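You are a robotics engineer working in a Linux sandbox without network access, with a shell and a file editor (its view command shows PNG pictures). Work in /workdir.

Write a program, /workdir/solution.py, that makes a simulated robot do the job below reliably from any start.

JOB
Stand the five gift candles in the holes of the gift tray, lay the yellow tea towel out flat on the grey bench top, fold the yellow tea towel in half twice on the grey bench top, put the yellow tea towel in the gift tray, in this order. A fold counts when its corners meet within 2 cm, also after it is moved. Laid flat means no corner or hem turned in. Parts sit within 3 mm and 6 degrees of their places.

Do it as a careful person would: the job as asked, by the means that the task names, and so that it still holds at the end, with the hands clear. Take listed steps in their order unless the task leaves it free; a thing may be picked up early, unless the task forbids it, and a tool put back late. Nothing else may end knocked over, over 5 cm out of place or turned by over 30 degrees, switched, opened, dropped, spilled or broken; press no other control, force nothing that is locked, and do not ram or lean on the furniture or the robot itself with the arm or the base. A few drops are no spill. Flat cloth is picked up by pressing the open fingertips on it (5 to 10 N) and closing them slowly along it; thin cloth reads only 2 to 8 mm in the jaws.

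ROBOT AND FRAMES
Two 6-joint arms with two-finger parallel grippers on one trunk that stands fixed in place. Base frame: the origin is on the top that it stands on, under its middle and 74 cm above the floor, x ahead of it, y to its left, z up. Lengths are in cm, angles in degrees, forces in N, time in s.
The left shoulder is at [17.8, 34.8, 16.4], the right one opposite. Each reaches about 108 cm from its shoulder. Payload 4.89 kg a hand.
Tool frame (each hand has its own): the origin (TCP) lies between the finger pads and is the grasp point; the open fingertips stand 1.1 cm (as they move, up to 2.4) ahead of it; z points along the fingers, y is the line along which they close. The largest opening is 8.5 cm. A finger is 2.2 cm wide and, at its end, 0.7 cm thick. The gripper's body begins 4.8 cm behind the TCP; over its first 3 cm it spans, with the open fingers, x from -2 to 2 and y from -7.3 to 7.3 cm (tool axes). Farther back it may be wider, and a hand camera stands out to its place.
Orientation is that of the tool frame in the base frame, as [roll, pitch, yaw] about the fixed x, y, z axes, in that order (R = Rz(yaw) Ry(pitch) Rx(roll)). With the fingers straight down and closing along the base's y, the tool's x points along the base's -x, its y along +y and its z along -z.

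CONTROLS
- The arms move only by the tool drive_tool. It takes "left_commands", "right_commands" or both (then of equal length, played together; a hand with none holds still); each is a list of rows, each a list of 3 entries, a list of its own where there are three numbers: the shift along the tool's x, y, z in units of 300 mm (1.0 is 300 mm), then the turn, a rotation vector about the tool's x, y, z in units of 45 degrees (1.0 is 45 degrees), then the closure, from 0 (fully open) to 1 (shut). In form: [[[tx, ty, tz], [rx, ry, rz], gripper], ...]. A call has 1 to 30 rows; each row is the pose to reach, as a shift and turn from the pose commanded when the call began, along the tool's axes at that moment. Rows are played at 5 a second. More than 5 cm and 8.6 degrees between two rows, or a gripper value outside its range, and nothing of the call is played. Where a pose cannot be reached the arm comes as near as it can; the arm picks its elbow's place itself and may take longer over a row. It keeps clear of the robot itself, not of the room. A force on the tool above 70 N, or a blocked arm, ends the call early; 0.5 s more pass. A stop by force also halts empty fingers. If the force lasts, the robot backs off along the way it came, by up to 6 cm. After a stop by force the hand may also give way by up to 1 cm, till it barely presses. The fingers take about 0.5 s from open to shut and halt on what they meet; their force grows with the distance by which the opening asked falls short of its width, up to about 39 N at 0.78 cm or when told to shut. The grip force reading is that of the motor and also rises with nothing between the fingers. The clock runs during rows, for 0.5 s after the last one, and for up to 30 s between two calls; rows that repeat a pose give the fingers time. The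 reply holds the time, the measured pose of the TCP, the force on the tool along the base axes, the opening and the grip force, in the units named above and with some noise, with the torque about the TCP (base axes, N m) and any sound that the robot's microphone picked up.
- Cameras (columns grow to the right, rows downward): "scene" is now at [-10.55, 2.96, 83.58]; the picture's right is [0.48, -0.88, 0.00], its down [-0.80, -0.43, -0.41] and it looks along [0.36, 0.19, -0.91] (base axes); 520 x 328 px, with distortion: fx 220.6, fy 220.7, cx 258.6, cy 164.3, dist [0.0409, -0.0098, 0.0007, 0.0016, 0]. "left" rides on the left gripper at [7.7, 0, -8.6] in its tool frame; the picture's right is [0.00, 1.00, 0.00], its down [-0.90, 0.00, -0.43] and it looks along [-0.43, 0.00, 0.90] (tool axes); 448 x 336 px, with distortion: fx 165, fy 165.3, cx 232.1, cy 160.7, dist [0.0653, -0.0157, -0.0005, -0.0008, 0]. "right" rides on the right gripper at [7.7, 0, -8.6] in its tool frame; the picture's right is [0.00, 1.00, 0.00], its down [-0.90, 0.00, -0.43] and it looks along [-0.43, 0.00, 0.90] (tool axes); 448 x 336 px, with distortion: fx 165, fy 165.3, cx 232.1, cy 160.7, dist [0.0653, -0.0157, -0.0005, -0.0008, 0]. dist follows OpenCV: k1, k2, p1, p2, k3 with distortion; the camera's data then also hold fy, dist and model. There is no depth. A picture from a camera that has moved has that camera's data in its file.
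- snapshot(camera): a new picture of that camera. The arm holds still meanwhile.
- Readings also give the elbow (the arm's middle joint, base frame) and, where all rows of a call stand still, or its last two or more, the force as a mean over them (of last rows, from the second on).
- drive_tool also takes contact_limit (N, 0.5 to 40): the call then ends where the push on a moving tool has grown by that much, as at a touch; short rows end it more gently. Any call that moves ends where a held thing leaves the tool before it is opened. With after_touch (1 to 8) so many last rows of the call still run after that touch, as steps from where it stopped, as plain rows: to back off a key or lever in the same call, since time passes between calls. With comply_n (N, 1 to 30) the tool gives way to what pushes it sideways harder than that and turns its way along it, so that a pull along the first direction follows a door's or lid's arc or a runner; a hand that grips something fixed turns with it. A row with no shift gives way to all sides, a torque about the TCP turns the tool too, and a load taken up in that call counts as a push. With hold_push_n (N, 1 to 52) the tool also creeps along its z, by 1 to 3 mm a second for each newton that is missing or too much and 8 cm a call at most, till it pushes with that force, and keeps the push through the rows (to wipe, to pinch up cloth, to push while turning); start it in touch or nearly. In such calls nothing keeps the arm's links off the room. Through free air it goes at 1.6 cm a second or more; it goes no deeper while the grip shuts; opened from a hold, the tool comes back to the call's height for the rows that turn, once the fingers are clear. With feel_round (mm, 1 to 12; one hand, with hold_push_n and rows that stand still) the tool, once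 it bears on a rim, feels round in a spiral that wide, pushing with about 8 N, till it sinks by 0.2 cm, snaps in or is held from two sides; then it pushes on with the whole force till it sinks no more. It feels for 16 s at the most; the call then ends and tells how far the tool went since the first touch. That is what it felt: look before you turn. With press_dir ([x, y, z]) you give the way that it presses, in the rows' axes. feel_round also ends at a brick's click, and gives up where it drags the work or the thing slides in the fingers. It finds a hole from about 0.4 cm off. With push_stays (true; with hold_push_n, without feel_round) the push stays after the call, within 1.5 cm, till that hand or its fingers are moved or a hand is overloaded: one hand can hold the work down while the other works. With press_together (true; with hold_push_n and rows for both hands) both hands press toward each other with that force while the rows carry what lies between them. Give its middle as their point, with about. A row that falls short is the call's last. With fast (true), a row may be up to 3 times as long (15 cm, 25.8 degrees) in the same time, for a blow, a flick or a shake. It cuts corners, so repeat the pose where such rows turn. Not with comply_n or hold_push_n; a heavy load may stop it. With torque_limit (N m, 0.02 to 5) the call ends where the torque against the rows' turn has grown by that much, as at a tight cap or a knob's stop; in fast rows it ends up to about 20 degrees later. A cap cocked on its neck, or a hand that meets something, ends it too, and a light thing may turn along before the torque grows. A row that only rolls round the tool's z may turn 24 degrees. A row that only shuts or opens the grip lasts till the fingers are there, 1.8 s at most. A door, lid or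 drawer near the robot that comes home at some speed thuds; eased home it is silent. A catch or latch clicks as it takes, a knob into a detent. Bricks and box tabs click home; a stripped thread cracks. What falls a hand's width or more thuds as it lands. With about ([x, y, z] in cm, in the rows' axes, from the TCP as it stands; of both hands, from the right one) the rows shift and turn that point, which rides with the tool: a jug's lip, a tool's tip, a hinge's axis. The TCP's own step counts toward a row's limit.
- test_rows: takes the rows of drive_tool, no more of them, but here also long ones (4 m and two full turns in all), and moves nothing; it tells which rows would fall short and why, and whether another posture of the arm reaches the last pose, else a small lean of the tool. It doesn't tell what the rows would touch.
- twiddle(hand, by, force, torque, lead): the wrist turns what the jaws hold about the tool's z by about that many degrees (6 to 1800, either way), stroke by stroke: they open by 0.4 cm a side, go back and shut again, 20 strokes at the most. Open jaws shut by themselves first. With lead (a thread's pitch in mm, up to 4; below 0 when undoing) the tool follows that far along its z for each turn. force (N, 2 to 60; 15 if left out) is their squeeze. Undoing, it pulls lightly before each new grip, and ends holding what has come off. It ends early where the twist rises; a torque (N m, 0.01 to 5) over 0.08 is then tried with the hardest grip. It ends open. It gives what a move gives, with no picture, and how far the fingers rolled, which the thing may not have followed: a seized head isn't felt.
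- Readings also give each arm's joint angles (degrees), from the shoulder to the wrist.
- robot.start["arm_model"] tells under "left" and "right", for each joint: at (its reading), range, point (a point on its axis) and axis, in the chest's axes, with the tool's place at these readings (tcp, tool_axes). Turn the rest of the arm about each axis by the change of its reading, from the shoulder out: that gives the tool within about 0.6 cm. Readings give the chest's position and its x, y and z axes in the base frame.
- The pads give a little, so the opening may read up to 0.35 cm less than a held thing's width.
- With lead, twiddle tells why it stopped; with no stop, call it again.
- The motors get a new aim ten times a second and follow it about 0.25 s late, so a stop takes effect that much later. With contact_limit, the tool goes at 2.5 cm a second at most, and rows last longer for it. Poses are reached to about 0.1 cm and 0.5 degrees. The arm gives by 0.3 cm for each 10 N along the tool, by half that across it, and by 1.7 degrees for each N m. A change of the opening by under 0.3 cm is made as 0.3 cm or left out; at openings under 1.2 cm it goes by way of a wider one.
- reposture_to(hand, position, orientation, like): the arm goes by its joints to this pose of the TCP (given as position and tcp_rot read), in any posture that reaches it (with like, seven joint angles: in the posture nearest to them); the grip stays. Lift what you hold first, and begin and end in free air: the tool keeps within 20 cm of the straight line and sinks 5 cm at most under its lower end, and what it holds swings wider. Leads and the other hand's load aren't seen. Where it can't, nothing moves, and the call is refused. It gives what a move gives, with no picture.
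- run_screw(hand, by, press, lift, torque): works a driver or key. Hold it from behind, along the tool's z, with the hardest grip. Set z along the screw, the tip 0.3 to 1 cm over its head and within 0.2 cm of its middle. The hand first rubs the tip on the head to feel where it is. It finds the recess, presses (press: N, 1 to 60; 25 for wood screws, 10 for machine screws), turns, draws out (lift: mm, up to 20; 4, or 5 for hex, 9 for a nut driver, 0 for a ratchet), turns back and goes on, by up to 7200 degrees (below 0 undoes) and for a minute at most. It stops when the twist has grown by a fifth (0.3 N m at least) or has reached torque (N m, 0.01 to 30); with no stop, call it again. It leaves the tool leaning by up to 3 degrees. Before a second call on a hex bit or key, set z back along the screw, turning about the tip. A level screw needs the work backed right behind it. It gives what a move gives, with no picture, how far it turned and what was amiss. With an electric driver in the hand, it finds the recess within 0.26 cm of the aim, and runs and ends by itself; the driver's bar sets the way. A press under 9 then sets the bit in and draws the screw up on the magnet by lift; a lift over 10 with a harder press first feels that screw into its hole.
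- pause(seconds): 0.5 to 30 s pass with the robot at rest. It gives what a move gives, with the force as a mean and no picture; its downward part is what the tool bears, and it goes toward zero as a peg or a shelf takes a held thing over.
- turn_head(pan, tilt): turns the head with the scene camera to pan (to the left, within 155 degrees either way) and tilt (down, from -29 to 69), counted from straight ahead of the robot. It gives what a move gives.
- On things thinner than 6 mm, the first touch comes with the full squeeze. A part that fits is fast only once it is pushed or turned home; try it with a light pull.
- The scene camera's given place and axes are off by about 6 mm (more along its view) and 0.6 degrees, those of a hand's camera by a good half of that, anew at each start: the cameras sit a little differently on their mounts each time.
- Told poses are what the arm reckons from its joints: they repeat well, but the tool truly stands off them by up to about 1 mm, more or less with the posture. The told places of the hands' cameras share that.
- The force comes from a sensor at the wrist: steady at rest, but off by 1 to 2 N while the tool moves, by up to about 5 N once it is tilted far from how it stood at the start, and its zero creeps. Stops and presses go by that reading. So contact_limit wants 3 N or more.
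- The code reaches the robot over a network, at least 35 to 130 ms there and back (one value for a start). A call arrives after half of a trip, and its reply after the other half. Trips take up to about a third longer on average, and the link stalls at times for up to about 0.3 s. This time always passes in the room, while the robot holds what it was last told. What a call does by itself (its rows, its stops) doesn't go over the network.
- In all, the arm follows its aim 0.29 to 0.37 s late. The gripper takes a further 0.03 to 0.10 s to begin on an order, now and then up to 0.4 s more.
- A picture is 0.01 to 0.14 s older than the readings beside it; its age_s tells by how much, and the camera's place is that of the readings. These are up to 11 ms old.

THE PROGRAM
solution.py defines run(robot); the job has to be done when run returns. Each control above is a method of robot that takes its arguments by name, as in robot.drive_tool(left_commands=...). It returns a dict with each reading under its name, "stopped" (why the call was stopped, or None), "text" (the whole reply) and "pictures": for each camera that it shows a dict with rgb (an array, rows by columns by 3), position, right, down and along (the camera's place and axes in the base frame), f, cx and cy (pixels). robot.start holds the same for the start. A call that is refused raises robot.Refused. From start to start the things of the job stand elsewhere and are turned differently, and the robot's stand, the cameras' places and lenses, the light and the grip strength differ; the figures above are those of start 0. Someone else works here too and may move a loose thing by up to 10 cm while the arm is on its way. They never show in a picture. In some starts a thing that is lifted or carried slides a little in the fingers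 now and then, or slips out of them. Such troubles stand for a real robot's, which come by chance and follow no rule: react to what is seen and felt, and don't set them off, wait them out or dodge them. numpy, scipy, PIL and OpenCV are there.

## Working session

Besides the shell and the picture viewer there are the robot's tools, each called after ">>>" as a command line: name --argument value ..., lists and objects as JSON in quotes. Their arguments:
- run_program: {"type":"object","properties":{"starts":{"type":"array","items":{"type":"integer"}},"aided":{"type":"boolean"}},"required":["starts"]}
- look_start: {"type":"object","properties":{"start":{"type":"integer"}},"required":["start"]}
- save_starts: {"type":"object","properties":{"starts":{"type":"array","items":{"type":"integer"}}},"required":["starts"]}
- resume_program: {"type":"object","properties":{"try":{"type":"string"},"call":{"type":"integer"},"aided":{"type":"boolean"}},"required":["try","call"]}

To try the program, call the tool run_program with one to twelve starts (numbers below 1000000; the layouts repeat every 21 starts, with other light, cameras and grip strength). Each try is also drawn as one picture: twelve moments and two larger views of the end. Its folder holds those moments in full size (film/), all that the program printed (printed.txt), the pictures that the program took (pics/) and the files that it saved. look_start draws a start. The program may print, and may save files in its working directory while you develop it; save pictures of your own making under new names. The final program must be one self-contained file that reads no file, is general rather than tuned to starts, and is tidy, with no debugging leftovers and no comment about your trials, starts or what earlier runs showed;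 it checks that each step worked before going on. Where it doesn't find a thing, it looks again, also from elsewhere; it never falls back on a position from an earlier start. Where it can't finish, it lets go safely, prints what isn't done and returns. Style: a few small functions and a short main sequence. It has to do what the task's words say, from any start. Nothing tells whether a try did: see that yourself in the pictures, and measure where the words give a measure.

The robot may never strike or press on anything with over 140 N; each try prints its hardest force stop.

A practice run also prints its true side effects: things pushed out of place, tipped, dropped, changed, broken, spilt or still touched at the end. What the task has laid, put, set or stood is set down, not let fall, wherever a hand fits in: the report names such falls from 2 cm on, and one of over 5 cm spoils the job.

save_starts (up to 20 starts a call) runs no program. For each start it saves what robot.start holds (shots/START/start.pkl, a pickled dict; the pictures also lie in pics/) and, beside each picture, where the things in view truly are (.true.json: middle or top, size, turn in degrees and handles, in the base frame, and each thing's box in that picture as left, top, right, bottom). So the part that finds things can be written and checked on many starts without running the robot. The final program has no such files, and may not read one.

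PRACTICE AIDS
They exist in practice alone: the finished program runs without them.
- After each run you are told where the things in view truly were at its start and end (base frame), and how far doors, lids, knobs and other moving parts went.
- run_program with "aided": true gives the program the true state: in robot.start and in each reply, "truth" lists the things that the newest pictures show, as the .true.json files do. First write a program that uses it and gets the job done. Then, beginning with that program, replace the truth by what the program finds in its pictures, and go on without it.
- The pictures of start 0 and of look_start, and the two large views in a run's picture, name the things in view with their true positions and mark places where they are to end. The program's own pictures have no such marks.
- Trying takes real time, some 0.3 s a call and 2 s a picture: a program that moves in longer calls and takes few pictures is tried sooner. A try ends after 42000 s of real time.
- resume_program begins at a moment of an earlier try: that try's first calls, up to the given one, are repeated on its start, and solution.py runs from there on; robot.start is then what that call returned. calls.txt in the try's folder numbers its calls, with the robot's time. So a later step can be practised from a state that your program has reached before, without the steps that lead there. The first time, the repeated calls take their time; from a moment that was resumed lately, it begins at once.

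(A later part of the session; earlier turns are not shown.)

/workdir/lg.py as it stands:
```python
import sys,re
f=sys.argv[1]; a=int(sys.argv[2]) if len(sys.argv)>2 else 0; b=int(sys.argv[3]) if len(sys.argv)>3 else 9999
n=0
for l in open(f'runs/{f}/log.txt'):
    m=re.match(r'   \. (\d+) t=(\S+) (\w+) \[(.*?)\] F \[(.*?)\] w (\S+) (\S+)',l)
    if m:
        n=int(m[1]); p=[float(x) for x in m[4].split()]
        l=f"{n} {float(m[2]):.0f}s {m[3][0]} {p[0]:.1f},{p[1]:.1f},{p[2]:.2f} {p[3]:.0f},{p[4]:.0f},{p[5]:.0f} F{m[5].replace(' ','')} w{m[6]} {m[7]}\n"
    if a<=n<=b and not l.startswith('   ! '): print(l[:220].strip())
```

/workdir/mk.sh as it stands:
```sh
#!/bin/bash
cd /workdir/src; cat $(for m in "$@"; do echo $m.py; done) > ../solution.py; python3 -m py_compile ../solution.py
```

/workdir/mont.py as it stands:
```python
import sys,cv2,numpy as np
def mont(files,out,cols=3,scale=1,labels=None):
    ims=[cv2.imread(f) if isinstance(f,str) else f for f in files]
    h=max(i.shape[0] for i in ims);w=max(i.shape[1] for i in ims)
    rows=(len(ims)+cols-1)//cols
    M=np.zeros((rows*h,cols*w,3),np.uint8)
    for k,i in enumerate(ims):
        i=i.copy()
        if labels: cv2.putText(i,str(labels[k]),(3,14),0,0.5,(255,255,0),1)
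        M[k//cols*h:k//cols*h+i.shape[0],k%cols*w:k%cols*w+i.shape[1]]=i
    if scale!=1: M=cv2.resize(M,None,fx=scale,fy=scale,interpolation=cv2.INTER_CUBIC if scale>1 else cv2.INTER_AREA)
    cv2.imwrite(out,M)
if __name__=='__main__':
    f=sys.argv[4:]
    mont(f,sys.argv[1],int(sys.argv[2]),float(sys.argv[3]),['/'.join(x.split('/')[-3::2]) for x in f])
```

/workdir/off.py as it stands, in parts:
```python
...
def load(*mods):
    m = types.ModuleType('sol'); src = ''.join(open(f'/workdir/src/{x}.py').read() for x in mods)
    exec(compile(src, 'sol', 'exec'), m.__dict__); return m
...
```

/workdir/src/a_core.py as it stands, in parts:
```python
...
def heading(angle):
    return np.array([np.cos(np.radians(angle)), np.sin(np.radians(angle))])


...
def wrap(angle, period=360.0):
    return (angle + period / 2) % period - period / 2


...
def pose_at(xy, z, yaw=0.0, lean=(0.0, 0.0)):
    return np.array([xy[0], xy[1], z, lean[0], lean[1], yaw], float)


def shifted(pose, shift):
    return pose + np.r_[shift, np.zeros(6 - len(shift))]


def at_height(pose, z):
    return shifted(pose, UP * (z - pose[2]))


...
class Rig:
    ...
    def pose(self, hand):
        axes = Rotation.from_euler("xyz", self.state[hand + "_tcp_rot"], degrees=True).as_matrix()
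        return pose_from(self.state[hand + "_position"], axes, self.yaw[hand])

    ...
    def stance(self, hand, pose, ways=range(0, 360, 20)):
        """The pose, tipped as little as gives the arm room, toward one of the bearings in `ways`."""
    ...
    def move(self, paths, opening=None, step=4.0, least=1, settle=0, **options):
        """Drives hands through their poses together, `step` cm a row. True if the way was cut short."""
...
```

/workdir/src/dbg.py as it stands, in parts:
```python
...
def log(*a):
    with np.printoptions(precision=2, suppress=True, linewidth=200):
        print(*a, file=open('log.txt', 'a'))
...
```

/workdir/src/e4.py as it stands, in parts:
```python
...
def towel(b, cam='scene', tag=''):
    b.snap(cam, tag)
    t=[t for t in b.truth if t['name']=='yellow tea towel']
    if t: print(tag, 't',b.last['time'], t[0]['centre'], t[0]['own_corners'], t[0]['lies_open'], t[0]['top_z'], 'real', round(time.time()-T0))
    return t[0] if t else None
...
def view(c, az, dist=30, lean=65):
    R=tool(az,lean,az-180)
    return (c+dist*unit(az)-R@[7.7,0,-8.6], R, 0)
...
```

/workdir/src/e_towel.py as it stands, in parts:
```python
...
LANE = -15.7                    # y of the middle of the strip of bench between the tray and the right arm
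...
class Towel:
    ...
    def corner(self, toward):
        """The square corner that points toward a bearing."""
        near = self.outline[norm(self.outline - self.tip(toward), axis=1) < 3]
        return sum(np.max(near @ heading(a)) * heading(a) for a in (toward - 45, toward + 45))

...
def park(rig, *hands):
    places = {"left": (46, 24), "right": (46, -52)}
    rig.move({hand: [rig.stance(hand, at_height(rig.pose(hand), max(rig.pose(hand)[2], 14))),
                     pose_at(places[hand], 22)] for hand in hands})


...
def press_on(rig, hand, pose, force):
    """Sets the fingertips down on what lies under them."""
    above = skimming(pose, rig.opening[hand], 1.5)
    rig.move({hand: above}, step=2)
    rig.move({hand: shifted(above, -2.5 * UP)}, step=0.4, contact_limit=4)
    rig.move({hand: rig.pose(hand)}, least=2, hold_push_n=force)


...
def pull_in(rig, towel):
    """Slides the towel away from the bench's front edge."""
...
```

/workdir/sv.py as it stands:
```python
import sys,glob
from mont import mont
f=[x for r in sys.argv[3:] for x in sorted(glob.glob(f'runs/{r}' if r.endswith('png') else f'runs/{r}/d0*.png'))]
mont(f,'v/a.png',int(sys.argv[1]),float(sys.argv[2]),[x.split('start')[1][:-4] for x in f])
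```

```bash
cd /workdir && cat src/dbg.py src/b_vision.py src/tray_stub.py src/e_towel.py src/x3.py
```

```text
import pickle, time
T0 = time.time()
def log(*a):
    with np.printoptions(precision=2, suppress=True, linewidth=200):
        print(*a, file=open('log.txt', 'a'))
def check_path(rig, paths, points):
    for k, hand in enumerate(paths):
        m = [rig.margin(hand, p) for p in points[1::2, k]]
        if min(m) < 0: log('   !! margin', hand, round(min(m), 1), points[1::2, k][int(np.argmin(m))])
def log_move(rig, paths):
    s = rig.state
    for h in paths:
        log(f"   . {rig.robot.n} t={s['time']} {h}", rig.pose(h), 'F', s[h + '_wrist_force'], 'w', s[h + '_width'], s[h + '_grip_force'])
    for line in s['text'].split('\n'):
        if not line.startswith(('time', 'left_', 'right_', 'chest', 'head', 'left joints', 'right joints', 'stops so', 'hardest', 'the hardest')) and 'hardest' not in line:
            log('   !' if 'as much as was asked' in line else '   !!', line[:50] if 'as much as was asked' in line else line)
def truth(rig, name):
    return [t for t in (getattr(rig, 'truth', None) or []) if t['name'] == name and 'centre' in t]
def log_towel(rig, tag):
    t = truth(rig, 'yellow tea towel')
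    log('#', tag, 'call', rig.robot.n, 't', rig.state['time'], 'real', round(time.time() - T0), *([t[0]['own_corners'], t[0]['lies_open'], t[0]['top_z']] if t else []))
NDUMP = [0]
def dump(name, rgb):
    cv2.imwrite(f'd{NDUMP[0]:03d}_{name}.png', np.ascontiguousarray(np.clip(rgb, 0, 255).astype(np.uint8)[:, :, ::-1])); NDUMP[0] += 1
def show_towel(rig, towel, tag, *marks):
    log_towel(rig, tag)
    v = towel.view; im = v.rgb.copy()
    cv2.polylines(im, [np.round(v.cells(towel.outline)).astype(np.int32)], True, (0, 0, 255), 1)
    for p in marks:
        cv2.drawMarker(im, tuple(np.round(v.cells(np.array(p))).astype(int).tolist()), (255, 0, 0), 0, 7)
    for t in truth(rig, 'yellow tea towel'):
        for c in t['own_corners']:
            cv2.circle(im, tuple(np.round(v.cells(np.array(c))).astype(int).tolist()), 3, (0, 255, 0), 1)
    log('  area', round(towel.area), *marks)
    dump(tag, im[360:40:-1, 440:90:-1])
class Counted:
    def __init__(self, robot): self.r, self.n, self.start, self.Refused = robot, 0, robot.start, robot.Refused
    def __getattr__(self, name):
        def call(**k):
            self.n += 1
            return getattr(self.r, name)(**k)
        return call
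def make_rig(robot):
    robot = Counted(robot)
    if 'arm_model' not in robot.start:
        robot.start = dict(robot.start, arm_model={'left': {'point': [[6, 42, 0]]}, 'right': {'point': [[6, -42, 0]]}})
    rig = Rig(robot); rig.truth = robot.start.get('truth')
    for h in HANDS:
        if rig.width(h) < 1.2: rig.opening[h] = 0
    return rig


# ---------------------------------------------------------------- cameras

def remounted(picture, mount):
    """The picture with its camera shifted and turned by `mount`, in the camera's own axes."""
    axes = np.array([picture["right"], picture["down"], picture["along"]]).T
    right, down, along = (axes @ Rotation.from_rotvec(mount[3:], degrees=True).as_matrix()).T
    return dict(picture, position=picture["position"] + axes @ mount[:3], right=right, down=down, along=along)


def project(picture, points):
    """Pixels (column, row) of points in the base frame."""
    offset = points - picture["position"]
    depth = np.maximum(offset @ picture["along"], 1e-3)
    x, y = offset @ picture["right"] / depth, offset @ picture["down"] / depth
    k1, k2, p1, p2 = picture["dist"][:4]
    r2 = np.minimum(x * x + y * y, 4)
    gain = 1 + k1 * r2 + k2 * r2 * r2 + 2 * (p1 * y.clip(-2, 2) + p2 * x.clip(-2, 2))
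    return np.stack([picture["f"] * (x * gain + p2 * r2) + picture["cx"],
                     picture["fy"] * (y * gain + p1 * r2) + picture["cy"]], -1)


def on_level(picture, points, z):
    """Where the camera's lines of sight through the points meet the height z."""
    rays = points - picture["position"]
    return picture["position"] + rays * ((z - picture["position"][2]) / rays[..., 2:])


def sample(image, pixels):
    pixels = pixels.astype(np.float32)
    return cv2.remap(image.astype(np.float32), pixels[..., 0], pixels[..., 1], cv2.INTER_LINEAR)


def disc(radius):
    return cv2.getStructuringElement(cv2.MORPH_ELLIPSE, (2 * int(radius) + 1,) * 2)


class TopView:
    """A picture redrawn as a map of the bench at height z; rows run along x, columns along y."""
    ORIGIN, SIZE, SCALE = np.array([-10.0, -70.0]), (80, 150), 5

    def __init__(self, picture, z=0.0):
        self.picture, self.z = picture, z
        self.xy = np.moveaxis(np.indices(np.multiply(self.SIZE, self.SCALE)), 0, -1) / self.SCALE + self.ORIGIN
        self.pixels = project(picture, np.insert(self.xy, 2, z, axis=-1))
        self.rgb = sample(picture["rgb"], self.pixels)

    def cells(self, xy):
        return ((xy[..., :2] - self.ORIGIN) * self.SCALE)[..., ::-1]

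    def covered_by(self, points):
        """The part of the map that a convex body with these corners hides."""
        hull = cv2.convexHull(self.cells(on_level(self.picture, points, self.z)).astype(np.int32))
        return cv2.fillConvexPoly(np.zeros(self.rgb.shape[:2], np.uint8), hull, 1) > 0

    def balanced(self):
        """Colours scaled so that the bench is a neutral grey of about 1."""
        rgb = cv2.GaussianBlur(self.rgb, (0, 0), 0.8) + 1
        high, low = rgb.max(-1), rgb.min(-1)
        grey = (low > 0.62 * high) & (high > 60) & (high < 235) & (self.xy[..., 0] < BENCH_FRONT - 1)
        return rgb / np.median(rgb[grey], axis=0)
class Tray:
    def __init__(self, middle, yaw): self.middle, self.yaw = np.array(middle[:2], float), yaw
    def points(self, local):
        local = np.asarray(local, float)
        return Rotation.from_euler("z", self.yaw, degrees=True).apply(local.reshape(-1, 3)).reshape(local.shape) + np.r_[self.middle, 0]
    def box(self, margin=0.0):
        return self.points(list(itertools.product((-15 - margin, 15 + margin), (-16 - margin, 16 + margin), (0, 3))))
    def distance(self, xy):
        local = np.stack([(xy[..., :2] - self.middle) @ heading(self.yaw + a) for a in (0, 90)], -1)
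        return norm(np.maximum(abs(local) - [15, 16], 0), axis=-1)


# ---------------------------------------------------------------- seeing the towel

TOWEL_LENGTH, TOWEL_WIDTH, TOWEL_THICKNESS = 48.5, 34.3, 0.16
LANE = -15.7                    # y of the middle of the strip of bench between the tray and the right arm
PINCH_DEPTH, PINCH_INSET = 3.6, 1.3     # how far from the held edge, and from the side, a corner is held
SIDE = {"left": 1, "right": -1}


class Towel:
    """The towel's outline in one picture."""

    def __init__(self, picture, tray, z=0.2):
        self.view = view = TopView(picture, z)
        red, green, blue = np.moveaxis(view.balanced(), -1, 0)
        self.yellowness = (green - blue) / (green + 0.03)
        yellow = (self.yellowness > 0.26) & (green > 0.55 * red) & (green < 1.1 * red)
        yellow &= ~view.covered_by(tray.box(0.5)) & (view.xy[..., 0] < BENCH_FRONT + 1.5)
        yellow = cv2.morphologyEx(yellow.astype(np.uint8), cv2.MORPH_OPEN, disc(1))
        labels, count = ndimage.label(cv2.morphologyEx(yellow, cv2.MORPH_CLOSE, disc(1.4 * view.SCALE)))
        sizes = ndimage.sum(self.yellowness > 0.4, labels, range(1, count + 1))
        if count == 0 or sizes.max() < 5 * view.SCALE ** 2:
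            raise Failed("the towel is not in view")
        self.mask = ndimage.binary_fill_holes(labels == 1 + sizes.argmax())
        self.area, self.middle = self.mask.sum() / view.SCALE ** 2, view.xy[self.mask].mean(0)
        cells = cv2.findContours(self.mask.astype(np.uint8), cv2.RETR_EXTERNAL, cv2.CHAIN_APPROX_NONE)[0][0][:, 0]
        self.outline = view.xy[cells[:, 1], cells[:, 0]]
        self.yaw = wrap(cv2.minAreaRect(self.outline.astype(np.float32))[2], 90)

    def tip(self, toward):
        """The point of the outline that lies farthest toward a bearing."""
        return self.outline[np.argmax(self.outline @ heading(toward))]

    def corner(self, toward):
        """The square corner that points toward a bearing."""
        near = self.outline[norm(self.outline - self.tip(toward), axis=1) < 3]
        return sum(np.max(near @ heading(a)) * heading(a) for a in (toward - 45, toward + 45))

    def covers(self, xy):
        return sample(self.mask, self.view.cells(xy)[None, None]).item() > 0.5

    def edge_from(self, toward, sense):
        """Points of the outline with their outward bearings, going round from a tip; sense 1 is clockwise."""
        start = np.argmax(self.outline @ heading(toward))
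        points = self.outline[(start - sense * np.arange(len(self.outline) // 2)) % len(self.outline)]
        return [(a, bearing(b - a) + 90 * sense) for a, b in zip(points[5::3], points[30::3])]


def park(rig, *hands):
    places = {"left": (46, 24), "right": (46, -52)}
    rig.move({hand: [rig.stance(hand, at_height(rig.pose(hand), max(rig.pose(hand)[2], 14))),
                     pose_at(places[hand], 22)] for hand in hands})


def look_down(rig, hand, xy, height):
    """A picture with the hand's camera straight above xy."""
    rig.move({hand: rig.stance(hand, pose_at(np.add(xy, (3.3, 0)), height - 11, 0, (25, 0)))}, FULL_OPENING)
    return rig.picture(hand)


def survey_towel(rig, tray):
    park(rig, "left")
    towel = Towel(look_down(rig, "right", (49, LANE), 54), tray)
    show_towel(rig, towel, "survey")  # dbg
    return towel


# ---------------------------------------------------------------- handling cloth

def skimming(pose, opening, gap):
    """The pose raised or lowered so that its lowest fingertip is `gap` above the bench."""
    rise = abs(tool_axes(pose)[2])
    return at_height(pose, gap + rise @ [1.1, opening / 2 + 0.7, 2.4 - 1.3 * (opening / FULL_OPENING) ** 2.6])


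def press_on(rig, hand, pose, force):
    """Sets the fingertips down on what lies under them."""
    above = skimming(pose, rig.opening[hand], 1.5)
    rig.move({hand: above}, step=2)
    rig.move({hand: shifted(above, -2.5 * UP)}, step=0.4, contact_limit=4)
    rig.move({hand: rig.pose(hand)}, least=2, hold_push_n=force)


def pinch_pose(rig, hand, tray, towel, toward):
    """The first pose along the edge from a tip with one finger on the cloth and the other free beside it."""
    for place, outward in towel.edge_from(toward, SIDE[hand]):
        inner, outer = place - PINCH_DEPTH * heading(outward), place + heading(outward)
        if towel.covers(inner) and inner[0] < BENCH_FRONT - 2.5 and min(map(tray.distance, (inner, outer))) > 2:
            yaw = wrap(outward, 360 if abs(wrap(outward)) < 115 else 180) - 90 * SIDE[hand]
            for lean in (0, 15, -15, 30, -30):
                pose = pose_at((inner + outer) / 2, 2.5, yaw, lean * heading(yaw))
                if rig.margin(hand, pose) > 0.5:
                    return pose, inner - outer
    raise Failed(f"the {hand} hand can't get at the towel's edge")


def pinch_tip(rig, hand, tray, towel, toward):
    """Holds the cloth down with one finger and scoops its edge up with the other."""
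    pose, stroke = pinch_pose(rig, hand, tray, towel, toward)
    rig.move({hand: rig.stance(hand, at_height(pose, 11))}, norm(stroke))
    near = Towel(rig.picture(hand), tray)
    closer, stroke = pinch_pose(rig, hand, tray, near, toward)
    show_towel(rig, near, "near", pose[:2], closer[:2])  # dbg
    if norm((closer - pose)[:2]) > 3:
        raise Failed("the towel is not where it was")
    press_on(rig, hand, closer, 7)
    rig.move({hand: shifted(rig.pose(hand), stroke / 2)}, 0, least=14, settle=2, hold_push_n=7)
    log("pinch", hand, rig.pose(hand), "->", rig.width(hand))  # dbg
    carry(rig, {hand: shifted(rig.pose(hand), 0.6 * UP)})


def carry(rig, paths, step=2.5, **options):
    rig.move(paths, step=step, **options)
    if min(map(rig.width, paths)) < 0.08:
        raise Failed("the towel is not in the fingers")


def span_of(rig):
    return norm((rig.pose("left") - rig.pose("right"))[:3])


def abreast(rig, span, *steps):
    """Paths of both hands side by side, `span` apart; a step is (xy between them, z, bearing they face)."""
    paths = {hand: [] for hand in HANDS}
    for hand, (xy, z, ahead) in itertools.product(HANDS, steps):
        place = xy + SIDE[hand] * span / 2 * heading(ahead + 90)
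        paths[hand].append(rig.stance(hand, pose_at(place, z, ahead - 90 * SIDE[hand])))
    return paths


def put_down(rig, outward, top):
    """Lowers the held edge to the height `top`, opens and brushes it out flat toward a bearing."""
    held = {hand: rig.pose(hand) for hand in HANDS}
    for opening, way, gap in ((0, 0, 0.3), (4.4, 2.2, 0.3), (4.4, 5.5, 0.3), (5.5, 5.5, 8)):
        poses = {hand: rig.stance(hand, at_height(shifted(pose, way * heading(outward)), top + gap + 2.4))
                 for hand, pose in held.items()}
        rig.move({hand: skimming(pose, opening, top + gap) for hand, pose in poses.items()}, opening, least=4)
        rig.picture("left"); log_towel(rig, "put_down")  # dbg


def take_edge(rig, tray, towel, left, right):
    pinch_tip(rig, "right", tray, towel, right)
    pinch_tip(rig, "left", tray, towel, left)


# ---------------------------------------------------------------- spreading the towel

def lay_out(rig):
    """Stretches the towel between the hands, lets it hang and draws it onto the bench over the front edge."""
    carry(rig, abreast(rig, span_of(rig) - 1, ((42, LANE), 20, 0), ((40, LANE), 53, 0)), step=3)
    carry(rig, abreast(rig, 58, ((40, LANE), 53, 0)), step=0.5, contact_limit=3.5)
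    span = span_of(rig) - 1
    log("span", span); rig.picture("left"); log_towel(rig, "stretched")  # dbg
    y, end = max(LANE, span / 2 - 39), np.interp(span, (34, 44), (21, 26))
    carry(rig, abreast(rig, span, *(((x, y), z, 0) for x, z in ((62, 53), (62, 22), (48, 16), (32, 10)))))
    carry(rig, abreast(rig, min(span, 36), ((end + 4, LANE), 9, 0), ((end, LANE), 4, 0)))
    put_down(rig, 180, TOWEL_THICKNESS)


def pull_in(rig, towel):
    """Slides the towel away from the bench's front edge."""
    middle = towel.outline[abs(towel.outline[:, 1] - towel.middle[1]) < 1]
    way = np.array([max(5.5 - towel.tip(180)[0], -15), 0])
    end = rig.stance("right", pose_at(middle[middle[:, 0].argmin()] + (6, 0) + way, 2), [0])
    rig.move({"right": rig.stance("right", at_height(shifted(end, -way), 11))}, 6)
    press_on(rig, "right", shifted(end, -way), 9)
    rig.move({"right": shifted(rig.pose("right"), way)}, step=0.55, hold_push_n=9)
    rig.move({"right": rig.stance("right", shifted(rig.pose("right"), (1, 0, 6)))})


# ---------------------------------------------------------------- folding the towel

def fold(rig, tray, towel, ahead, length, layers, pull=0.0):
    """Lays the edge that faces `ahead` on the opposite one, after drawing the towel that way by `pull`."""
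    take_edge(rig, tray, towel, ahead + 45, ahead - 45)
    span, forward = span_of(rig), heading(ahead)
    start = (rig.pose("left") + rig.pose("right"))[:2] / 2 + pull * forward
    way = length - 2 * PINCH_DEPTH
    arc = ((0, 4.5), (0.5 * way, 3 + 0.42 * way), (way - 6, 8))
    carry(rig, abreast(rig, span, *((start - back * forward, z, ahead) for back, z in arc)), step=1.5)
    goals = {}
    for hand in HANDS:
        near = Towel(rig.picture(hand), tray)
        corner = near.corner(ahead + 135 * SIDE[hand])
        show_towel(rig, near, "under", corner)  # dbg
        goals[hand] = corner + PINCH_DEPTH * forward - PINCH_INSET * SIDE[hand] * heading(ahead + 90)
    if abs(norm(goals["left"] - goals["right"]) - span) > 3:
        raise Failed("the lower corners are not where they should be")
    carry(rig, {hand: rig.stance(hand, pose_at(xy, 4, rig.pose(hand)[5])) for hand, xy in goals.items()}, step=1)
    put_down(rig, ahead + 180, layers * TOWEL_THICKNESS)


def put_in_tray(rig, tray, towel):
    ahead, into = towel.yaw + 90, wrap(tray.yaw - 45, 180) + 45
    take_edge(rig, tray, towel, ahead + 45, ahead - 45)
    start, floor = (rig.pose("left") + rig.pose("right"))[:2] / 2, tray.points([-2.9, 0, 0])[:2]
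    lift = [(start - back * heading(ahead), z, ahead) for back, z in ((3, 10), (10, 17), (10, 25))]
    lower = [(floor + on * heading(into), z, into) for on, z in ((-8, 25), (-8, 17.5), (-3, 15), (2, 10), (5, 5))]
    carry(rig, abreast(rig, span_of(rig), *lift, *lower), step=1.5)
    put_down(rig, into, 0.5 + 4 * TOWEL_THICKNESS)
def run(robot):
    rig = make_rig(robot); tray = Tray((29.7, 19.4), 92)
    try:
        towel = survey_towel(rig, tray)
        pull_in(rig, towel)
        towel = survey_towel(rig, tray)
        fold(rig, tray, towel, towel.yaw, TOWEL_LENGTH, 2, 51 - towel.middle[0])
        towel = survey_towel(rig, tray)
        fold(rig, tray, towel, towel.yaw - 90, TOWEL_WIDTH, 4, max(0, towel.tip(90)[1] + 1))
        towel = survey_towel(rig, tray)
        put_in_tray(rig, tray, towel)
        towel = survey_towel(rig, tray)
    except Failed as e:
        log('FAILED', e); rig.picture('right'); log_towel(rig, 'end')
```

```bash
cd /workdir && ./mk.sh a_core dbg b_vision tray_stub e_towel x3 && wc solution.py && tail -5 runs/013_start4/calls.txt
```

```text
  526  3143 25460 solution.py
177 375.5 s drive_tool
178 377.1 s drive_tool
179 378.1 s drive_tool
180 380.1 s drive_tool
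181 380.2 s snapshot
```

>>> resume_program --try "013_start4" --call 65 --aided true

```text
start 4: the program ran to its end; ended at 184 s after 22 calls; force stops 0; side effects: gs towel is still touched; picture: runs/014_start4/film.png
truly, at the start (base frame, cm): gift tray middle [29.8, 16.3, 1.5], turned 108.0 degrees; gift candle middle [51.3, 45.2, 3.5], turned 55.0 degrees; gift candle middle [42.9, 42.2, 3.5], turned -175.0 degrees; gift candle middle [36.4, 41.1, 3.5], turned -144.0 degrees; gift candle middle [29.9, 46.4, 3.5], turned 134.0 degrees; gift candle middle [22.0, 44.2, 3.5], turned 89.0 degrees; yellow tea towel middle [30.9, -11.1, 2.0], its own corners [[19.2, -15.7, 0.1], [25.7, -9.3, 0.1], [27.1, -4.6, 0.1], [49.3, -16.7, 0.1]], 25% lying open; grey bench top top [15.7, -10.4, 0.0], turned -90.0 degrees; gift tray top [30.7, 13.6, 0.5], turned 108.0 degrees; tealight pack middle [49.2, -46.8, 1.0], turned 93.0 degrees; birthday candle pack middle [41.4, -46.8, 0.9], turned 93.0 degrees; matchbox middle [33.8, -46.8, 0.8], turned 93.0 degrees; candle board middle [35.6, 43.9, 0.5], turned 89.0 degrees
truly, at the end (base frame, cm): gift tray middle [29.7, 19.4, 1.5], turned 92.0 degrees; gift candle middle [42.9, 42.2, 3.5], turned -175.0 degrees; gift candle middle [36.4, 41.1, 3.5], turned -144.0 degrees; gift candle middle [29.9, 46.4, 3.5], turned 134.0 degrees; gift candle middle [22.0, 44.2, 3.5], turned 89.0 degrees; yellow tea towel middle [33.0, -18.6, 0.1], its own corners [[7.2, -33.8, 0.8], [10.0, 0.4, 1.0], [58.7, -4.1, -1.7], [52.3, -35.2, 0.5]], 98% lying open; grey bench top top [15.7, -10.4, 0.0], turned -90.0 degrees; gift tray top [29.7, 16.6, 0.5], turned 92.0 degrees; tealight pack middle [49.2,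 -46.8, 1.0], turned 93.0 degrees; birthday candle pack middle [41.4, -46.8, 0.9], turned 93.0 degrees; green mailer right inner wall middle [39.5, -58.6, 0.2], turned to 0.0 degrees (shut 90.0, open 0.0); green mailer right back ear middle [30.5, -66.7, 0.2], turned to 0.0 degrees (shut 90.0, open 0.0); green mailer middle [39.5, -77.8, 0.2], turned 90.0 degrees; green mailer right lid wing middle [21.3, -67.7, 0.2], turned to 0.0 degrees (shut 90.0, open 0.0)
truly, parts that move: green mailer right inner wall turns from 90 (shut) to 0 (open) degrees: 0 at the start, 0 to 0 on the way, 0 at the end; green mailer right wall top turns from 90 (shut) to 0 (open) degrees: 0 at the start, 0 to 0 on the way, 0 at the end; green mailer right front ear turns from 90 (shut) to 0 (open) degrees: -0 at the start, -0 to -0 on the way, -0 at the end; green mailer right outer wall turns from 90 (shut) to 0 (open) degrees: -0 at the start, -0 to -0 on the way, -0 at the end; green mailer right back ear turns from 90 (shut) to 0 (open) degrees: 0 at the start, 0 to 0 on the way, 0 at the end; green mailer right lid wing turns from 90 (shut) to 0 (open) degrees: 0 at the start, 0 to 0 on the way, 0 at the end; green mailer front wall turns from 90 (shut) to 0 (open) degrees: 0 at the start, 0 to 0 on the way, 0 at the end
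```

```bash
cd /workdir && cat runs/014_start4/log.txt | cut -c1-200 && python3 sv.py 4 1 014_start4
```

```text
   . 1 t=147.1 left [46.06 24.04 22.05  0.   -0.3   0.2 ] F [-0.5, -0.1, 0.1] w 1.51 0.0
   . 2 t=148.1 right [ 52.33 -15.68  42.97  25.1    0.02  -0.18] F [-0.4, 0.6, 0.0] w 8.52 0.0
# survey call 3 t 148.1 real 154 [[13.2, -32.7, 1.0], [16.2, 1.3, 1.0], [57.1, -2.8, -8.8], [55.7, -35.9, -4.9]] 0.87 1.2
  area 1455
   . 4 t=152.2 right [ 20.52 -16.96  10.88  19.41   3.26  -0.02] F [0.3, 0.8, 0.6] w 5.93 0.1
   . 5 t=153.8 right [ 20.4  -17.01   3.57   9.8    0.17   0.41] F [0.2, 0.3, 0.6] w 5.93 0.1
   . 6 t=155.7 right [ 20.44 -16.99   2.17  10.1   -0.22  -0.12] F [0.1, -0.3, 2.2] w 5.95 0.1
   ! stopped in row 6 (right hand): the force on the to
   . 7 t=156.9 right [ 20.43 -16.95   2.13   9.9   -0.22  -0.12] F [0.0, -0.8, 9.1] w 6.05 1.8
   . 8 t=160.5 right [ 13.16 -17.02   2.14   9.9   -0.3   -0.03] F [1.4, 0.5, 3.4] w 5.95 1.3
   . 9 t=162.0 right [ 14.07 -16.98   8.05  25.16  12.65  -0.18] F [-0.3, 0.6, 0.0] w 5.93 0.0
   . 10 t=163.2 left [46.04 23.95 22.04  0.   -0.2   0.2 ] F [-0.3, 0.4, 0.1] w 1.51 0.0
   . 11 t=166.5 right [ 52.28 -15.68  42.93  25.1    0.19   0.22] F [-0.5, 0.7, 0.1] w 8.35 0.1
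# survey call 12 t 166.5 real 178 [[6.2, -32.9, 0.9], [9.2, 1.4, 1.0], [58.2, -2.7, -0.7], [55.3, -36.4, 0.1]] 1.0 1.0
  area 1696
   . 13 t=170.4 right [ 54.11 -35.41  11.    -0.02  -0.2   83.1 ] F [-0.1, -0.2, -0.1] w 4.63 0.2
# near call 14 t 170.4 real 180 [[6.2, -32.9, 0.9], [9.2, 1.4, 1.0], [58.2, -2.7, -0.7], [55.3, -36.4, 0.1]] 1.0 1.0
  area 559 [ 54.11 -35.45] [ 54.5 -35.5]
   . 15 t=172.2 right [ 54.51 -35.52   3.59  -0.31  -0.07  85.2 ] F [0.1, -0.3, -0.1] w 4.63 0.0
   . 16 t=174.1 right [ 54.51 -35.54   2.3    0.52   0.26  85.2 ] F [0.3, -0.3, 1.3] w 4.63 0.2
   ! stopped in row 6 (right hand): the force on the to
   . 17 t=175.3 right [ 54.55 -35.54   2.27   0.62   0.25  85.2 ] F [-0.4, -0.2, 7.1] w 4.68 1.4
   . 18 t=179.3 right [ 52.37 -35.32   2.59  -0.16   0.51  85.7 ] F [2.2, -0.8, 7.7] w 0.19 14.5
pinch right [ 52.37 -35.32   2.59  -0.16   0.51  85.7 ] -> 0.19
   . 19 t=180.3 right [ 52.26 -35.32   2.93   0.04   0.5   85.7 ] F [0.3, -0.7, 0.0] w 0.19 15.0
   . 20 t=183.5 left [ 54.62 -19.04  10.98   0.2   -0.5  -90.1 ] F [0.2, 0.0, -0.4] w 4.63 0.0
# near call 21 t 183.5 real 211 [[7.2, -33.8, 0.8], [10.0, 0.4, 1.0], [58.7, -4.1, -1.7], [52.3, -35.2, 0.5]] 0.98 1.9
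  area 821 [ 54.7 -19. ] [ 53.95 -24.43]
FAILED the towel is not where it was
# end call 22 t 183.5 real 212 [[7.2, -33.8, 0.8], [10.0, 0.4, 1.0], [58.7, -4.1, -1.7], [52.3, -35.2, 0.5]] 0.98 1.9
```

View /workdir/v/a.png

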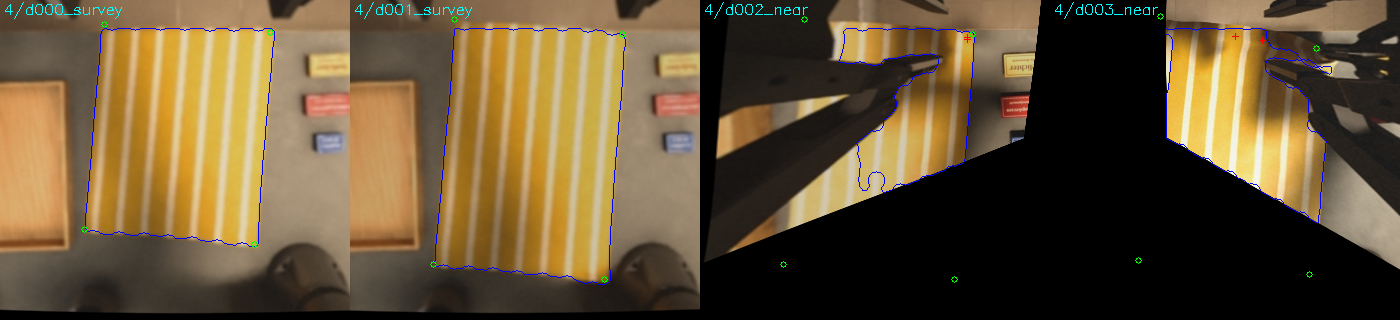

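```bash
cd /workdir && python3 - <<'EOF'
s=open('src/e_towel.py').read()
s=s.replace('''        self.yaw = wrap(cv2.minAreaRect(self.outline.astype(np.float32))[2], 90)
''','''        slope = np.tensordot([1, 1j], np.gradient(self.yellowness), 1)
        inside = ndimage.distance_transform_edt(self.mask) > view.SCALE
        self.yaw = np.angle(-np.sum(slope[inside] ** 2), deg=True) / 2      # the bearing of its stripes
''')
a=s.index('def pull_in'); b=s.index('# ---------------------------------------------------------------- folding')
s=s[:a]+'''def pull_in(rig, towel):
    """Slides the towel square onto the bench, with the fingertips off its middle as far as the turn needs."""
    hem, goal = (towel.corner(towel.yaw + 135) + towel.corner(towel.yaw - 135)) / 2, np.array([5.5, LANE])
    aside = np.clip(-4.5 * towel.yaw / norm(goal - hem), -11, 11)
    hand = "right" if aside > -2 else "left"
    end = rig.stance(hand, pose_at(goal + (7, aside), 2), [0])
    start = pose_at(hem + 7 * heading(towel.yaw) + aside * heading(towel.yaw + 90), 2, towel.yaw, end[3:5])
    if hand == "left":
        park(rig, "right")
    rig.move({hand: rig.stance(hand, at_height(start, 11))}, 6)
    press_on(rig, hand, start, 9)
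    rig.move({hand: rig.pose(hand) + end - start}, step=0.55, hold_push_n=9)
    rig.move({hand: rig.stance(hand, shifted(rig.pose(hand), (1, 0, 6)))})


'''+s[b:]
open('src/e_towel.py','w').write(s)
EOF
./mk.sh a_core dbg b_vision tray_stub e_towel x3
```

```text
(no output)
```

>>> resume_program --try "013_start4" --call 65 --aided true

```text
start 4: the program ran to its end; ended at 226 s after 45 calls; force stops 0; side effects: none; picture: runs/015_start4/film.png
truly, at the start (base frame, cm): gift tray middle [29.8, 16.3, 1.5], turned 108.0 degrees; gift candle middle [51.3, 45.2, 3.5], turned 55.0 degrees; gift candle middle [42.9, 42.2, 3.5], turned -175.0 degrees; gift candle middle [36.4, 41.1, 3.5], turned -144.0 degrees; gift candle middle [29.9, 46.4, 3.5], turned 134.0 degrees; gift candle middle [22.0, 44.2, 3.5], turned 89.0 degrees; yellow tea towel middle [30.9, -11.1, 2.0], its own corners [[19.2, -15.7, 0.1], [25.7, -9.3, 0.1], [27.1, -4.6, 0.1], [49.3, -16.7, 0.1]], 25% lying open; grey bench top top [15.7, -10.4, 0.0], turned -90.0 degrees; gift tray top [30.7, 13.6, 0.5], turned 108.0 degrees; tealight pack middle [49.2, -46.8, 1.0], turned 93.0 degrees; birthday candle pack middle [41.4, -46.8, 0.9], turned 93.0 degrees; matchbox middle [33.8, -46.8, 0.8], turned 93.0 degrees; candle board middle [35.6, 43.9, 0.5], turned 89.0 degrees
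truly, at the end (base frame, cm): gift tray middle [29.7, 19.4, 1.5], turned 92.0 degrees; gift candle middle [51.3, 45.2, 3.5], turned 55.0 degrees; gift candle middle [42.9, 42.2, 3.5], turned -175.0 degrees; gift candle middle [36.4, 41.1, 3.5], turned -144.0 degrees; gift candle middle [29.9, 46.4, 3.5], turned 134.0 degrees; gift candle middle [22.0, 44.2, 3.5], turned 89.0 degrees; yellow tea towel middle [36.3, -16.3, 0.2], its own corners [[23.6, -33.7, 0.5], [23.0, 0.5, 0.9], [25.5, 0.5, 0.4], [28.0, -32.7, 1.7]], 53% lying open; grey bench top top [15.7, -10.4, 0.0], turned -90.0 degrees; gift tray top [29.7, 16.6, 0.5], turned 92.0 degrees; matchbox middle [33.8, -46.8, 0.8], turned 93.0 degrees; birthday candle pack middle [41.4, -46.8, 0.9], turned 93.0 degrees; tealight pack middle [49.2, -46.8, 1.0], turned 93.0 degrees; candle board middle [35.6, 43.9, 0.5], turned 89.0 degrees; green mailer right inner wall middle [39.5, -58.6, 0.2], turned to 0.0 degrees (shut 90.0, open 0.0); green mailer right wall top middle [39.5, -62.1, 0.2], turned to 0.0 degrees (shut 90.0, open 0.0); green mailer right back ear middle [30.5, -66.7, 0.2], turned to 0.0 degrees (shut 90.0, open 0.0)
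truly, parts that move: green mailer right inner wall turns from 90 (shut) to 0 (open) degrees: 0 at the start, 0 to 0 on the way, 0 at the end; green mailer right wall top turns from 90 (shut) to 0 (open) degrees: 0 at the start, 0 to 0 on the way, 0 at the end; green mailer right front ear turns from 90 (shut) to 0 (open) degrees: -0 at the start, -0 to -0 on the way, -0 at the end; green mailer right back ear turns from 90 (shut) to 0 (open) degrees: 0 at the start, 0 to 0 on the way, 0 at the end; green mailer right lid wing turns from 90 (shut) to 0 (open) degrees: 0 at the start, 0 to 0 on the way, 0 at the end
```

```bash
cd /workdir && grep -v '^   \. \|^   ! ' runs/015_start4/log.txt | cut -c1-200 && python3 sv.py 5 0.9 015_start4
```

```text
# survey call 3 t 148.1 real 4 [[13.2, -32.7, 1.0], [16.2, 1.3, 1.0], [57.1, -2.8, -8.8], [55.7, -35.9, -4.9]] 0.87 1.2
  area 1456
# survey call 12 t 167.4 real 40 [[5.9, -32.2, 0.9], [6.7, 2.1, 1.0], [56.1, 0.9, 0.3], [55.1, -33.0, 0.1]] 1.0 1.1
  area 1725
# near call 14 t 171.3 real 43 [[5.9, -32.2, 0.9], [6.7, 2.1, 1.0], [56.1, 0.9, 0.3], [55.1, -33.0, 0.1]] 1.0 1.1
  area 568 [ 53.9  -32.35] [ 54.1 -32.1]
pinch right [ 51.98 -31.89   2.6   -0.1    0.01  85.5 ] -> 0.96
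# near call 21 t 184.2 real 89 [[6.0, -32.3, 0.9], [6.8, 2.0, 1.0], [56.3, 0.6, 0.1], [52.4, -31.7, 0.4]] 0.99 1.5
  area 647 [54.3 -0.8] [54.7 -1.3]
pinch left [ 52.51  -1.13   2.63  -0.29   0.12 -94.4 ] -> 0.24
# under call 29 t 204.8 real 176 [[26.1, -33.2, 0.9], [26.7, 1.0, 1.0], [37.7, 1.2, 5.6], [36.9, -31.0, 5.3]] 0.56 7.3
  area 324 [25.82  0.68]
# under call 30 t 204.8 real 177 [[26.1, -33.2, 0.9], [26.7, 1.0, 1.0], [37.7, 1.2, 5.6], [36.9, -31.0, 5.3]] 0.56 7.3
  area 292 [ 25.94 -33.37]
# put_down call 33 t 209.5 real 196 [[24.2, -33.9, 0.6], [23.0, 0.6, 1.0], [29.5, 1.1, 0.6], [29.5, -31.7, 0.4]] 0.51 3.0
# put_down call 35 t 211.3 real 203 [[23.7, -33.8, 0.5], [23.0, 0.5, 1.0], [25.5, 0.5, 0.4], [28.9, -32.3, 1.4]] 0.53 1.9
# put_down call 37 t 213.0 real 209 [[23.6, -33.7, 0.5], [23.0, 0.5, 0.9], [25.5, 0.5, 0.3], [28.0, -32.7, 1.7]] 0.53 1.7
# put_down call 39 t 215.4 real 213 [[23.6, -33.7, 0.5], [23.0, 0.5, 0.9], [25.5, 0.5, 0.4], [28.0, -32.7, 1.7]] 0.53 1.7
# survey call 42 t 222.1 real 219 [[23.6, -33.7, 0.5], [23.0, 0.5, 0.9], [25.5, 0.5, 0.4], [28.0, -32.7, 1.7]] 0.53 1.7
  area 892
# near call 44 t 225.4 real 222 [[23.6, -33.7, 0.5], [23.0, 0.5, 0.9], [25.5, 0.5, 0.4], [28.0, -32.7, 1.7]] 0.53 1.7
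  area 240 [ 24.8 -32.9] [ 29.95 -32.7 ]
FAILED the towel is not where it was
# end call 45 t 225.4 real 223 [[23.6, -33.7, 0.5], [23.0, 0.5, 0.9], [25.5, 0.5, 0.4], [28.0, -32.7, 1.7]] 0.53 1.7
```

View /workdir/v/a.png

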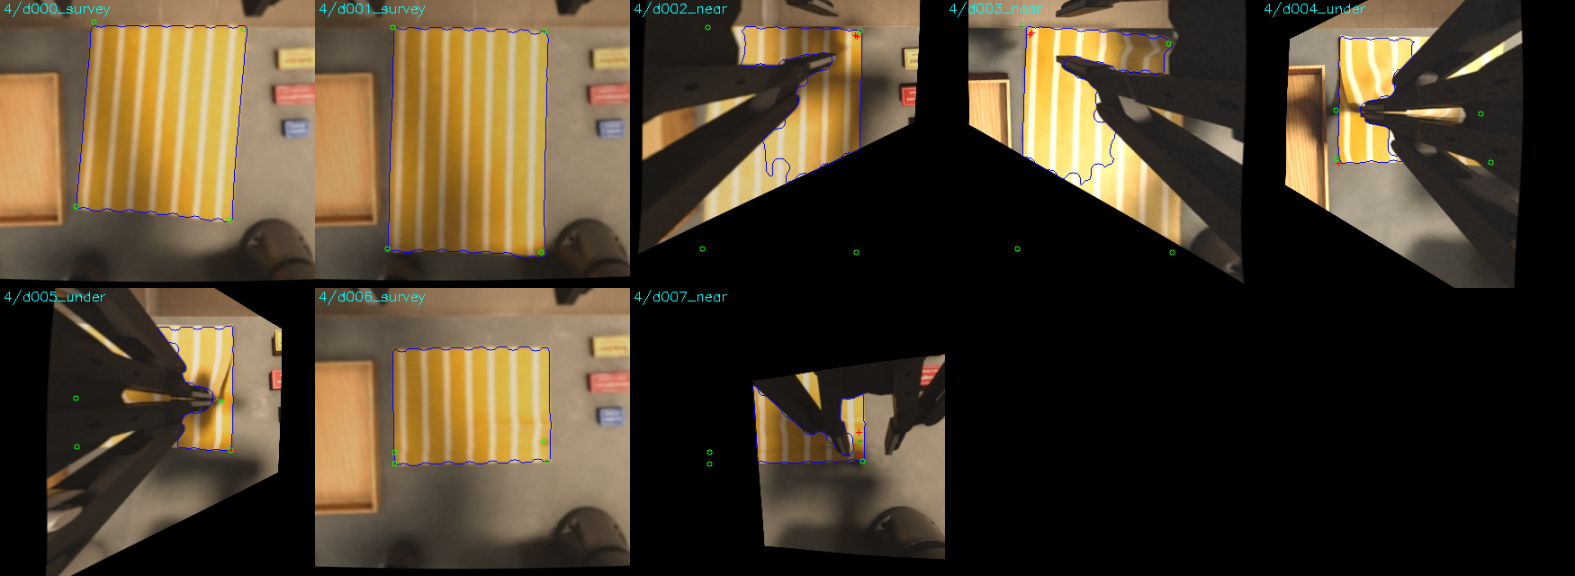

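```bash
cd /workdir && python3 - <<'EOF'
import glob,re,json,numpy as np
for f in sorted(glob.glob('runs/*/log.txt')):
    seen=set()
    for l in open(f):
        m=re.search(r'(\[\[.*\]\]) ([\d.]+) ([\d.]+)',l)
        if m and float(m.group(2))>=0.93:
            try: c=np.array(json.loads(m.group(1)))
            except: continue
            d=tuple(np.linalg.norm(c-np.roll(c,1,0),axis=1).round(1))
            if d not in seen: print(f,d,m.group(2)); seen.add(d)
for s in (0,1,4,9):
    for f in glob.glob(f'shots/{s}/pics/*scene.true.json'):
        t=json.load(open(f)); t=t if isinstance(t,list) else t.get('things',t)
        print([x for x in t if 'towel' in x['name']])
EOF
ls runs/015_start4/pics runs/015_start4/film; python3 lg.py 015_start4 15 40
```

```text
runs/012_start4/log.txt (np.float64(43.5), np.float64(34.0), np.float64(48.1), np.float64(28.4)) 0.93
runs/013_start4/log.txt (np.float64(47.9), np.float64(34.5), np.float64(46.7), np.float64(33.2)) 0.98
runs/014_start4/log.txt (np.float64(49.2), np.float64(34.4), np.float64(49.2), np.float64(33.8)) 1.0
runs/014_start4/log.txt (np.float64(45.1), np.float64(34.3), np.float64(49.0), np.float64(31.8)) 0.98
runs/015_start4/log.txt (np.float64(49.2), np.float64(34.3), np.float64(49.4), np.float64(33.9)) 1.0
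runs/015_start4/log.txt (np.float64(46.4), np.float64(34.3), np.float64(49.5), np.float64(32.5)) 0.99
[{'name': 'yellow tea towel', 'centre': [34.6, -14.5, 1.9], 'corners': [[46.9, -7.3, 1.6], [32.9, -0.3, 3.2], [25.0, -24.0, 0.3], [43.9, -20.4, 0.6]], 'top_z': 6.2, 'own_corners': [[24.3, -20.6, 0.1], [30.4, -13.4, 0.1], [32.1, -1.0, 4.6], [46.0, -18.6, 0.1]], 'lies_open': 0.22, 'box': [316, 143, 374, 208]}]
[{'name': 'yellow tea towel', 'centre': [39.0, -8.9, 2.1], 'corners': [[51.9, -0.3, 0.7], [34.1, 3.0, 0.2], [30.2, -19.0, 0.6], [53.5, -11.9, 0.1]], 'top_z': 7.4, 'own_corners': [[28.8, -15.9, 0.1], [33.8, -7.3, 0.1], [34.6, -0.3, 0.9], [53.5, -11.9, 0.1]], 'lies_open': 0.24, 'box': [333, 149, 395, 220]}]
[{'name': 'yellow tea towel', 'centre': [30.9, -11.1, 2.0], 'corners': [[49.3, -16.7, 0.1], [44.4, -4.7, 0.1], [26.7, -1.3, 0.8], [19.8, -20.4, 1.3]], 'top_z': 7.1, 'own_corners': [[19.2, -15.7, 0.1], [25.7, -9.3, 0.1], [27.1, -4.6, 0.1], [49.3, -16.7, 0.1]], 'lies_open': 0.25, 'box': [316, 152, 378, 232]}]
[{'name': 'yellow tea towel', 'centre': [33.7, -16.8, 2.0], 'corners': [[51.0, -20.7, 0.1], [40.6, -6.7, 0.9], [28.1, -5.8, 0.8], [24.8, -27.0, 0.5]], 'top_z': 6.2, 'own_corners': [[23.5, -23.9, 0.1], [28.8, -15.7, 0.1], [29.3, -8.9, 0.8], [51.0, -20.7, 0.1]], 'lies_open': 0.23, 'box': [325, 141, 381, 210]}]
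runs/015_start4/film:
00_143s.png
01_152s.png
02_152s.png
03_161s.png
04_171s.png
05_181s.png
06_181s.png
07_193s.png
08_205s.png
09_219s.png
10_219s.png
11_226s.png

runs/015_start4/pics:
092_right.json
092_right.png
103_right.json
103_right.png
106_right.json
106_right.png
114_left.json
114_left.png
124_left.json
124_left.png
125_right.json
125_right.png
128_left.json
128_left.png
130_left.json
130_left.png
132_left.json
132_left.png
134_left.json
134_left.png
138_right.json
138_right.png
140_right.json
140_right.png
141_right.json
141_right.png
15 173s r 54.1,-32.0,3.64 -0,0,86 F0.2,0.0,0.3 w4.56 0.2
16 175s r 54.1,-32.1,2.35 0,0,86 F-0.4,-0.5,1.8 w4.61 0.7
17 176s r 54.1,-32.1,2.33 0,0,86 F-0.3,-0.4,5.1 w4.61 0.8
18 180s r 52.0,-31.9,2.60 -0,0,86 F2.5,-1.0,8.0 w0.96 28.3
pinch right [ 51.98 -31.89   2.6   -0.1    0.01  85.5 ] -> 0.96
19 181s r 51.8,-31.9,2.88 0,0,86 F0.2,-0.6,-0.1 w0.96 28.8
20 184s l 54.3,-0.8,10.91 0,-0,-90 F-0.3,0.2,-0.1 w4.63 0.0
# near call 21 t 184.2 real 89 [[6.0, -32.3, 0.9], [6.8, 2.0, 1.0], [56.3, 0.6, 0.1], [52.4, -31.7, 0.4]] 0.99 1.5
area 647 [54.3 -0.8] [54.7 -1.3]
22 186s l 54.7,-1.3,3.65 -0,-0,-95 F-0.1,-0.1,-0.3 w4.63 0.1
23 188s l 54.8,-1.3,2.40 0,-0,-95 F-0.1,0.4,1.4 w4.68 0.1
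24 189s l 54.8,-1.3,2.37 0,-0,-95 F-0.3,1.3,6.2 w4.68 1.2
25 193s l 52.5,-1.1,2.63 -0,0,-94 F0.4,0.8,8.6 w0.24 28.7
pinch left [ 52.51  -1.13   2.63  -0.29   0.12 -94.4 ] -> 0.24
26 194s l 52.4,-1.1,2.85 -0,0,-94 F-0.3,-0.3,-0.2 w0.24 29.0
27 201s l 54.6,-1.1,18.61 0,-0,-92 F0.0,0.3,-0.4 w0.24 29.5
27 201s r 53.8,-31.9,18.60 0,-0,88 F0.4,-0.5,-0.2 w0.19 28.4
28 205s l 37.6,-0.7,8.09 0,-0,-92 F0.6,0.1,-0.3 w0.24 28.3
28 205s r 36.9,-31.5,8.00 -0,-0,88 F0.3,-0.3,-0.2 w0.19 27.9
# under call 29 t 204.8 real 176 [[26.1, -33.2, 0.9], [26.7, 1.0, 1.0], [37.7, 1.2, 5.6], [36.9, -31.0, 5.3]] 0.56 7.3
area 324 [25.82  0.68]
# under call 30 t 204.8 real 177 [[26.1, -33.2, 0.9], [26.7, 1.0, 1.0], [37.7, 1.2, 5.6], [36.9, -31.0, 5.3]] 0.56 7.3
area 292 [ 25.94 -33.37]
31 208s l 29.4,-0.8,3.94 0,0,-92 F-0.1,-0.4,0.6 w0.24 28.5
31 208s r 29.6,-32.2,4.04 0,0,88 F0.0,0.6,1.8 w0.19 28.2
32 210s l 29.4,-0.8,3.06 0,0,-92 F0.1,-0.5,0.3 w0.24 29.4
32 210s r 29.5,-32.2,3.02 0,0,88 F0.0,0.7,1.4 w0.19 27.9
# put_down call 33 t 209.5 real 196 [[24.2, -33.9, 0.6], [23.0, 0.6, 1.0], [29.5, 1.1, 0.6], [29.5, -31.7, 0.4]] 0.51 3.0
34 211s l 27.1,-0.7,2.82 0,0,-92 F0.4,0.4,0.2 w4.44 0.0
34 211s r 27.4,-32.2,3.28 9,4,88 F0.2,0.3,-0.1 w4.39 0.2
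# put_down call 35 t 211.3 real 203 [[23.7, -33.8, 0.5], [23.0, 0.5, 1.0], [25.5, 0.5, 0.4], [28.9, -32.3, 1.4]] 0.53 1.9
36 213s l 23.9,-0.7,2.84 0,0,-92 F0.0,0.5,0.0 w4.44 0.0
36 213s r 24.0,-32.1,3.25 10,3,88 F0.5,0.3,0.5 w4.39 0.1
# put_down call 37 t 213.0 real 209 [[23.6, -33.7, 0.5], [23.0, 0.5, 0.9], [25.5, 0.5, 0.3], [28.0, -32.7, 1.7]] 0.53 1.7
38 215s l 24.0,-0.6,10.23 0,0,-92 F-0.4,0.4,-0.1 w5.57 0.0
38 215s r 24.1,-32.0,11.49 19,7,89 F-0.1,0.7,0.2 w5.59 0.0
# put_down call 39 t 215.4 real 213 [[23.6, -33.7, 0.5], [23.0, 0.5, 0.9], [25.5, 0.5, 0.4], [28.0, -32.7, 1.7]] 0.53 1.7
40 219s l 45.9,24.0,22.14 0,-0,0 F-0.4,0.1,-0.1 w5.57 0.0
```

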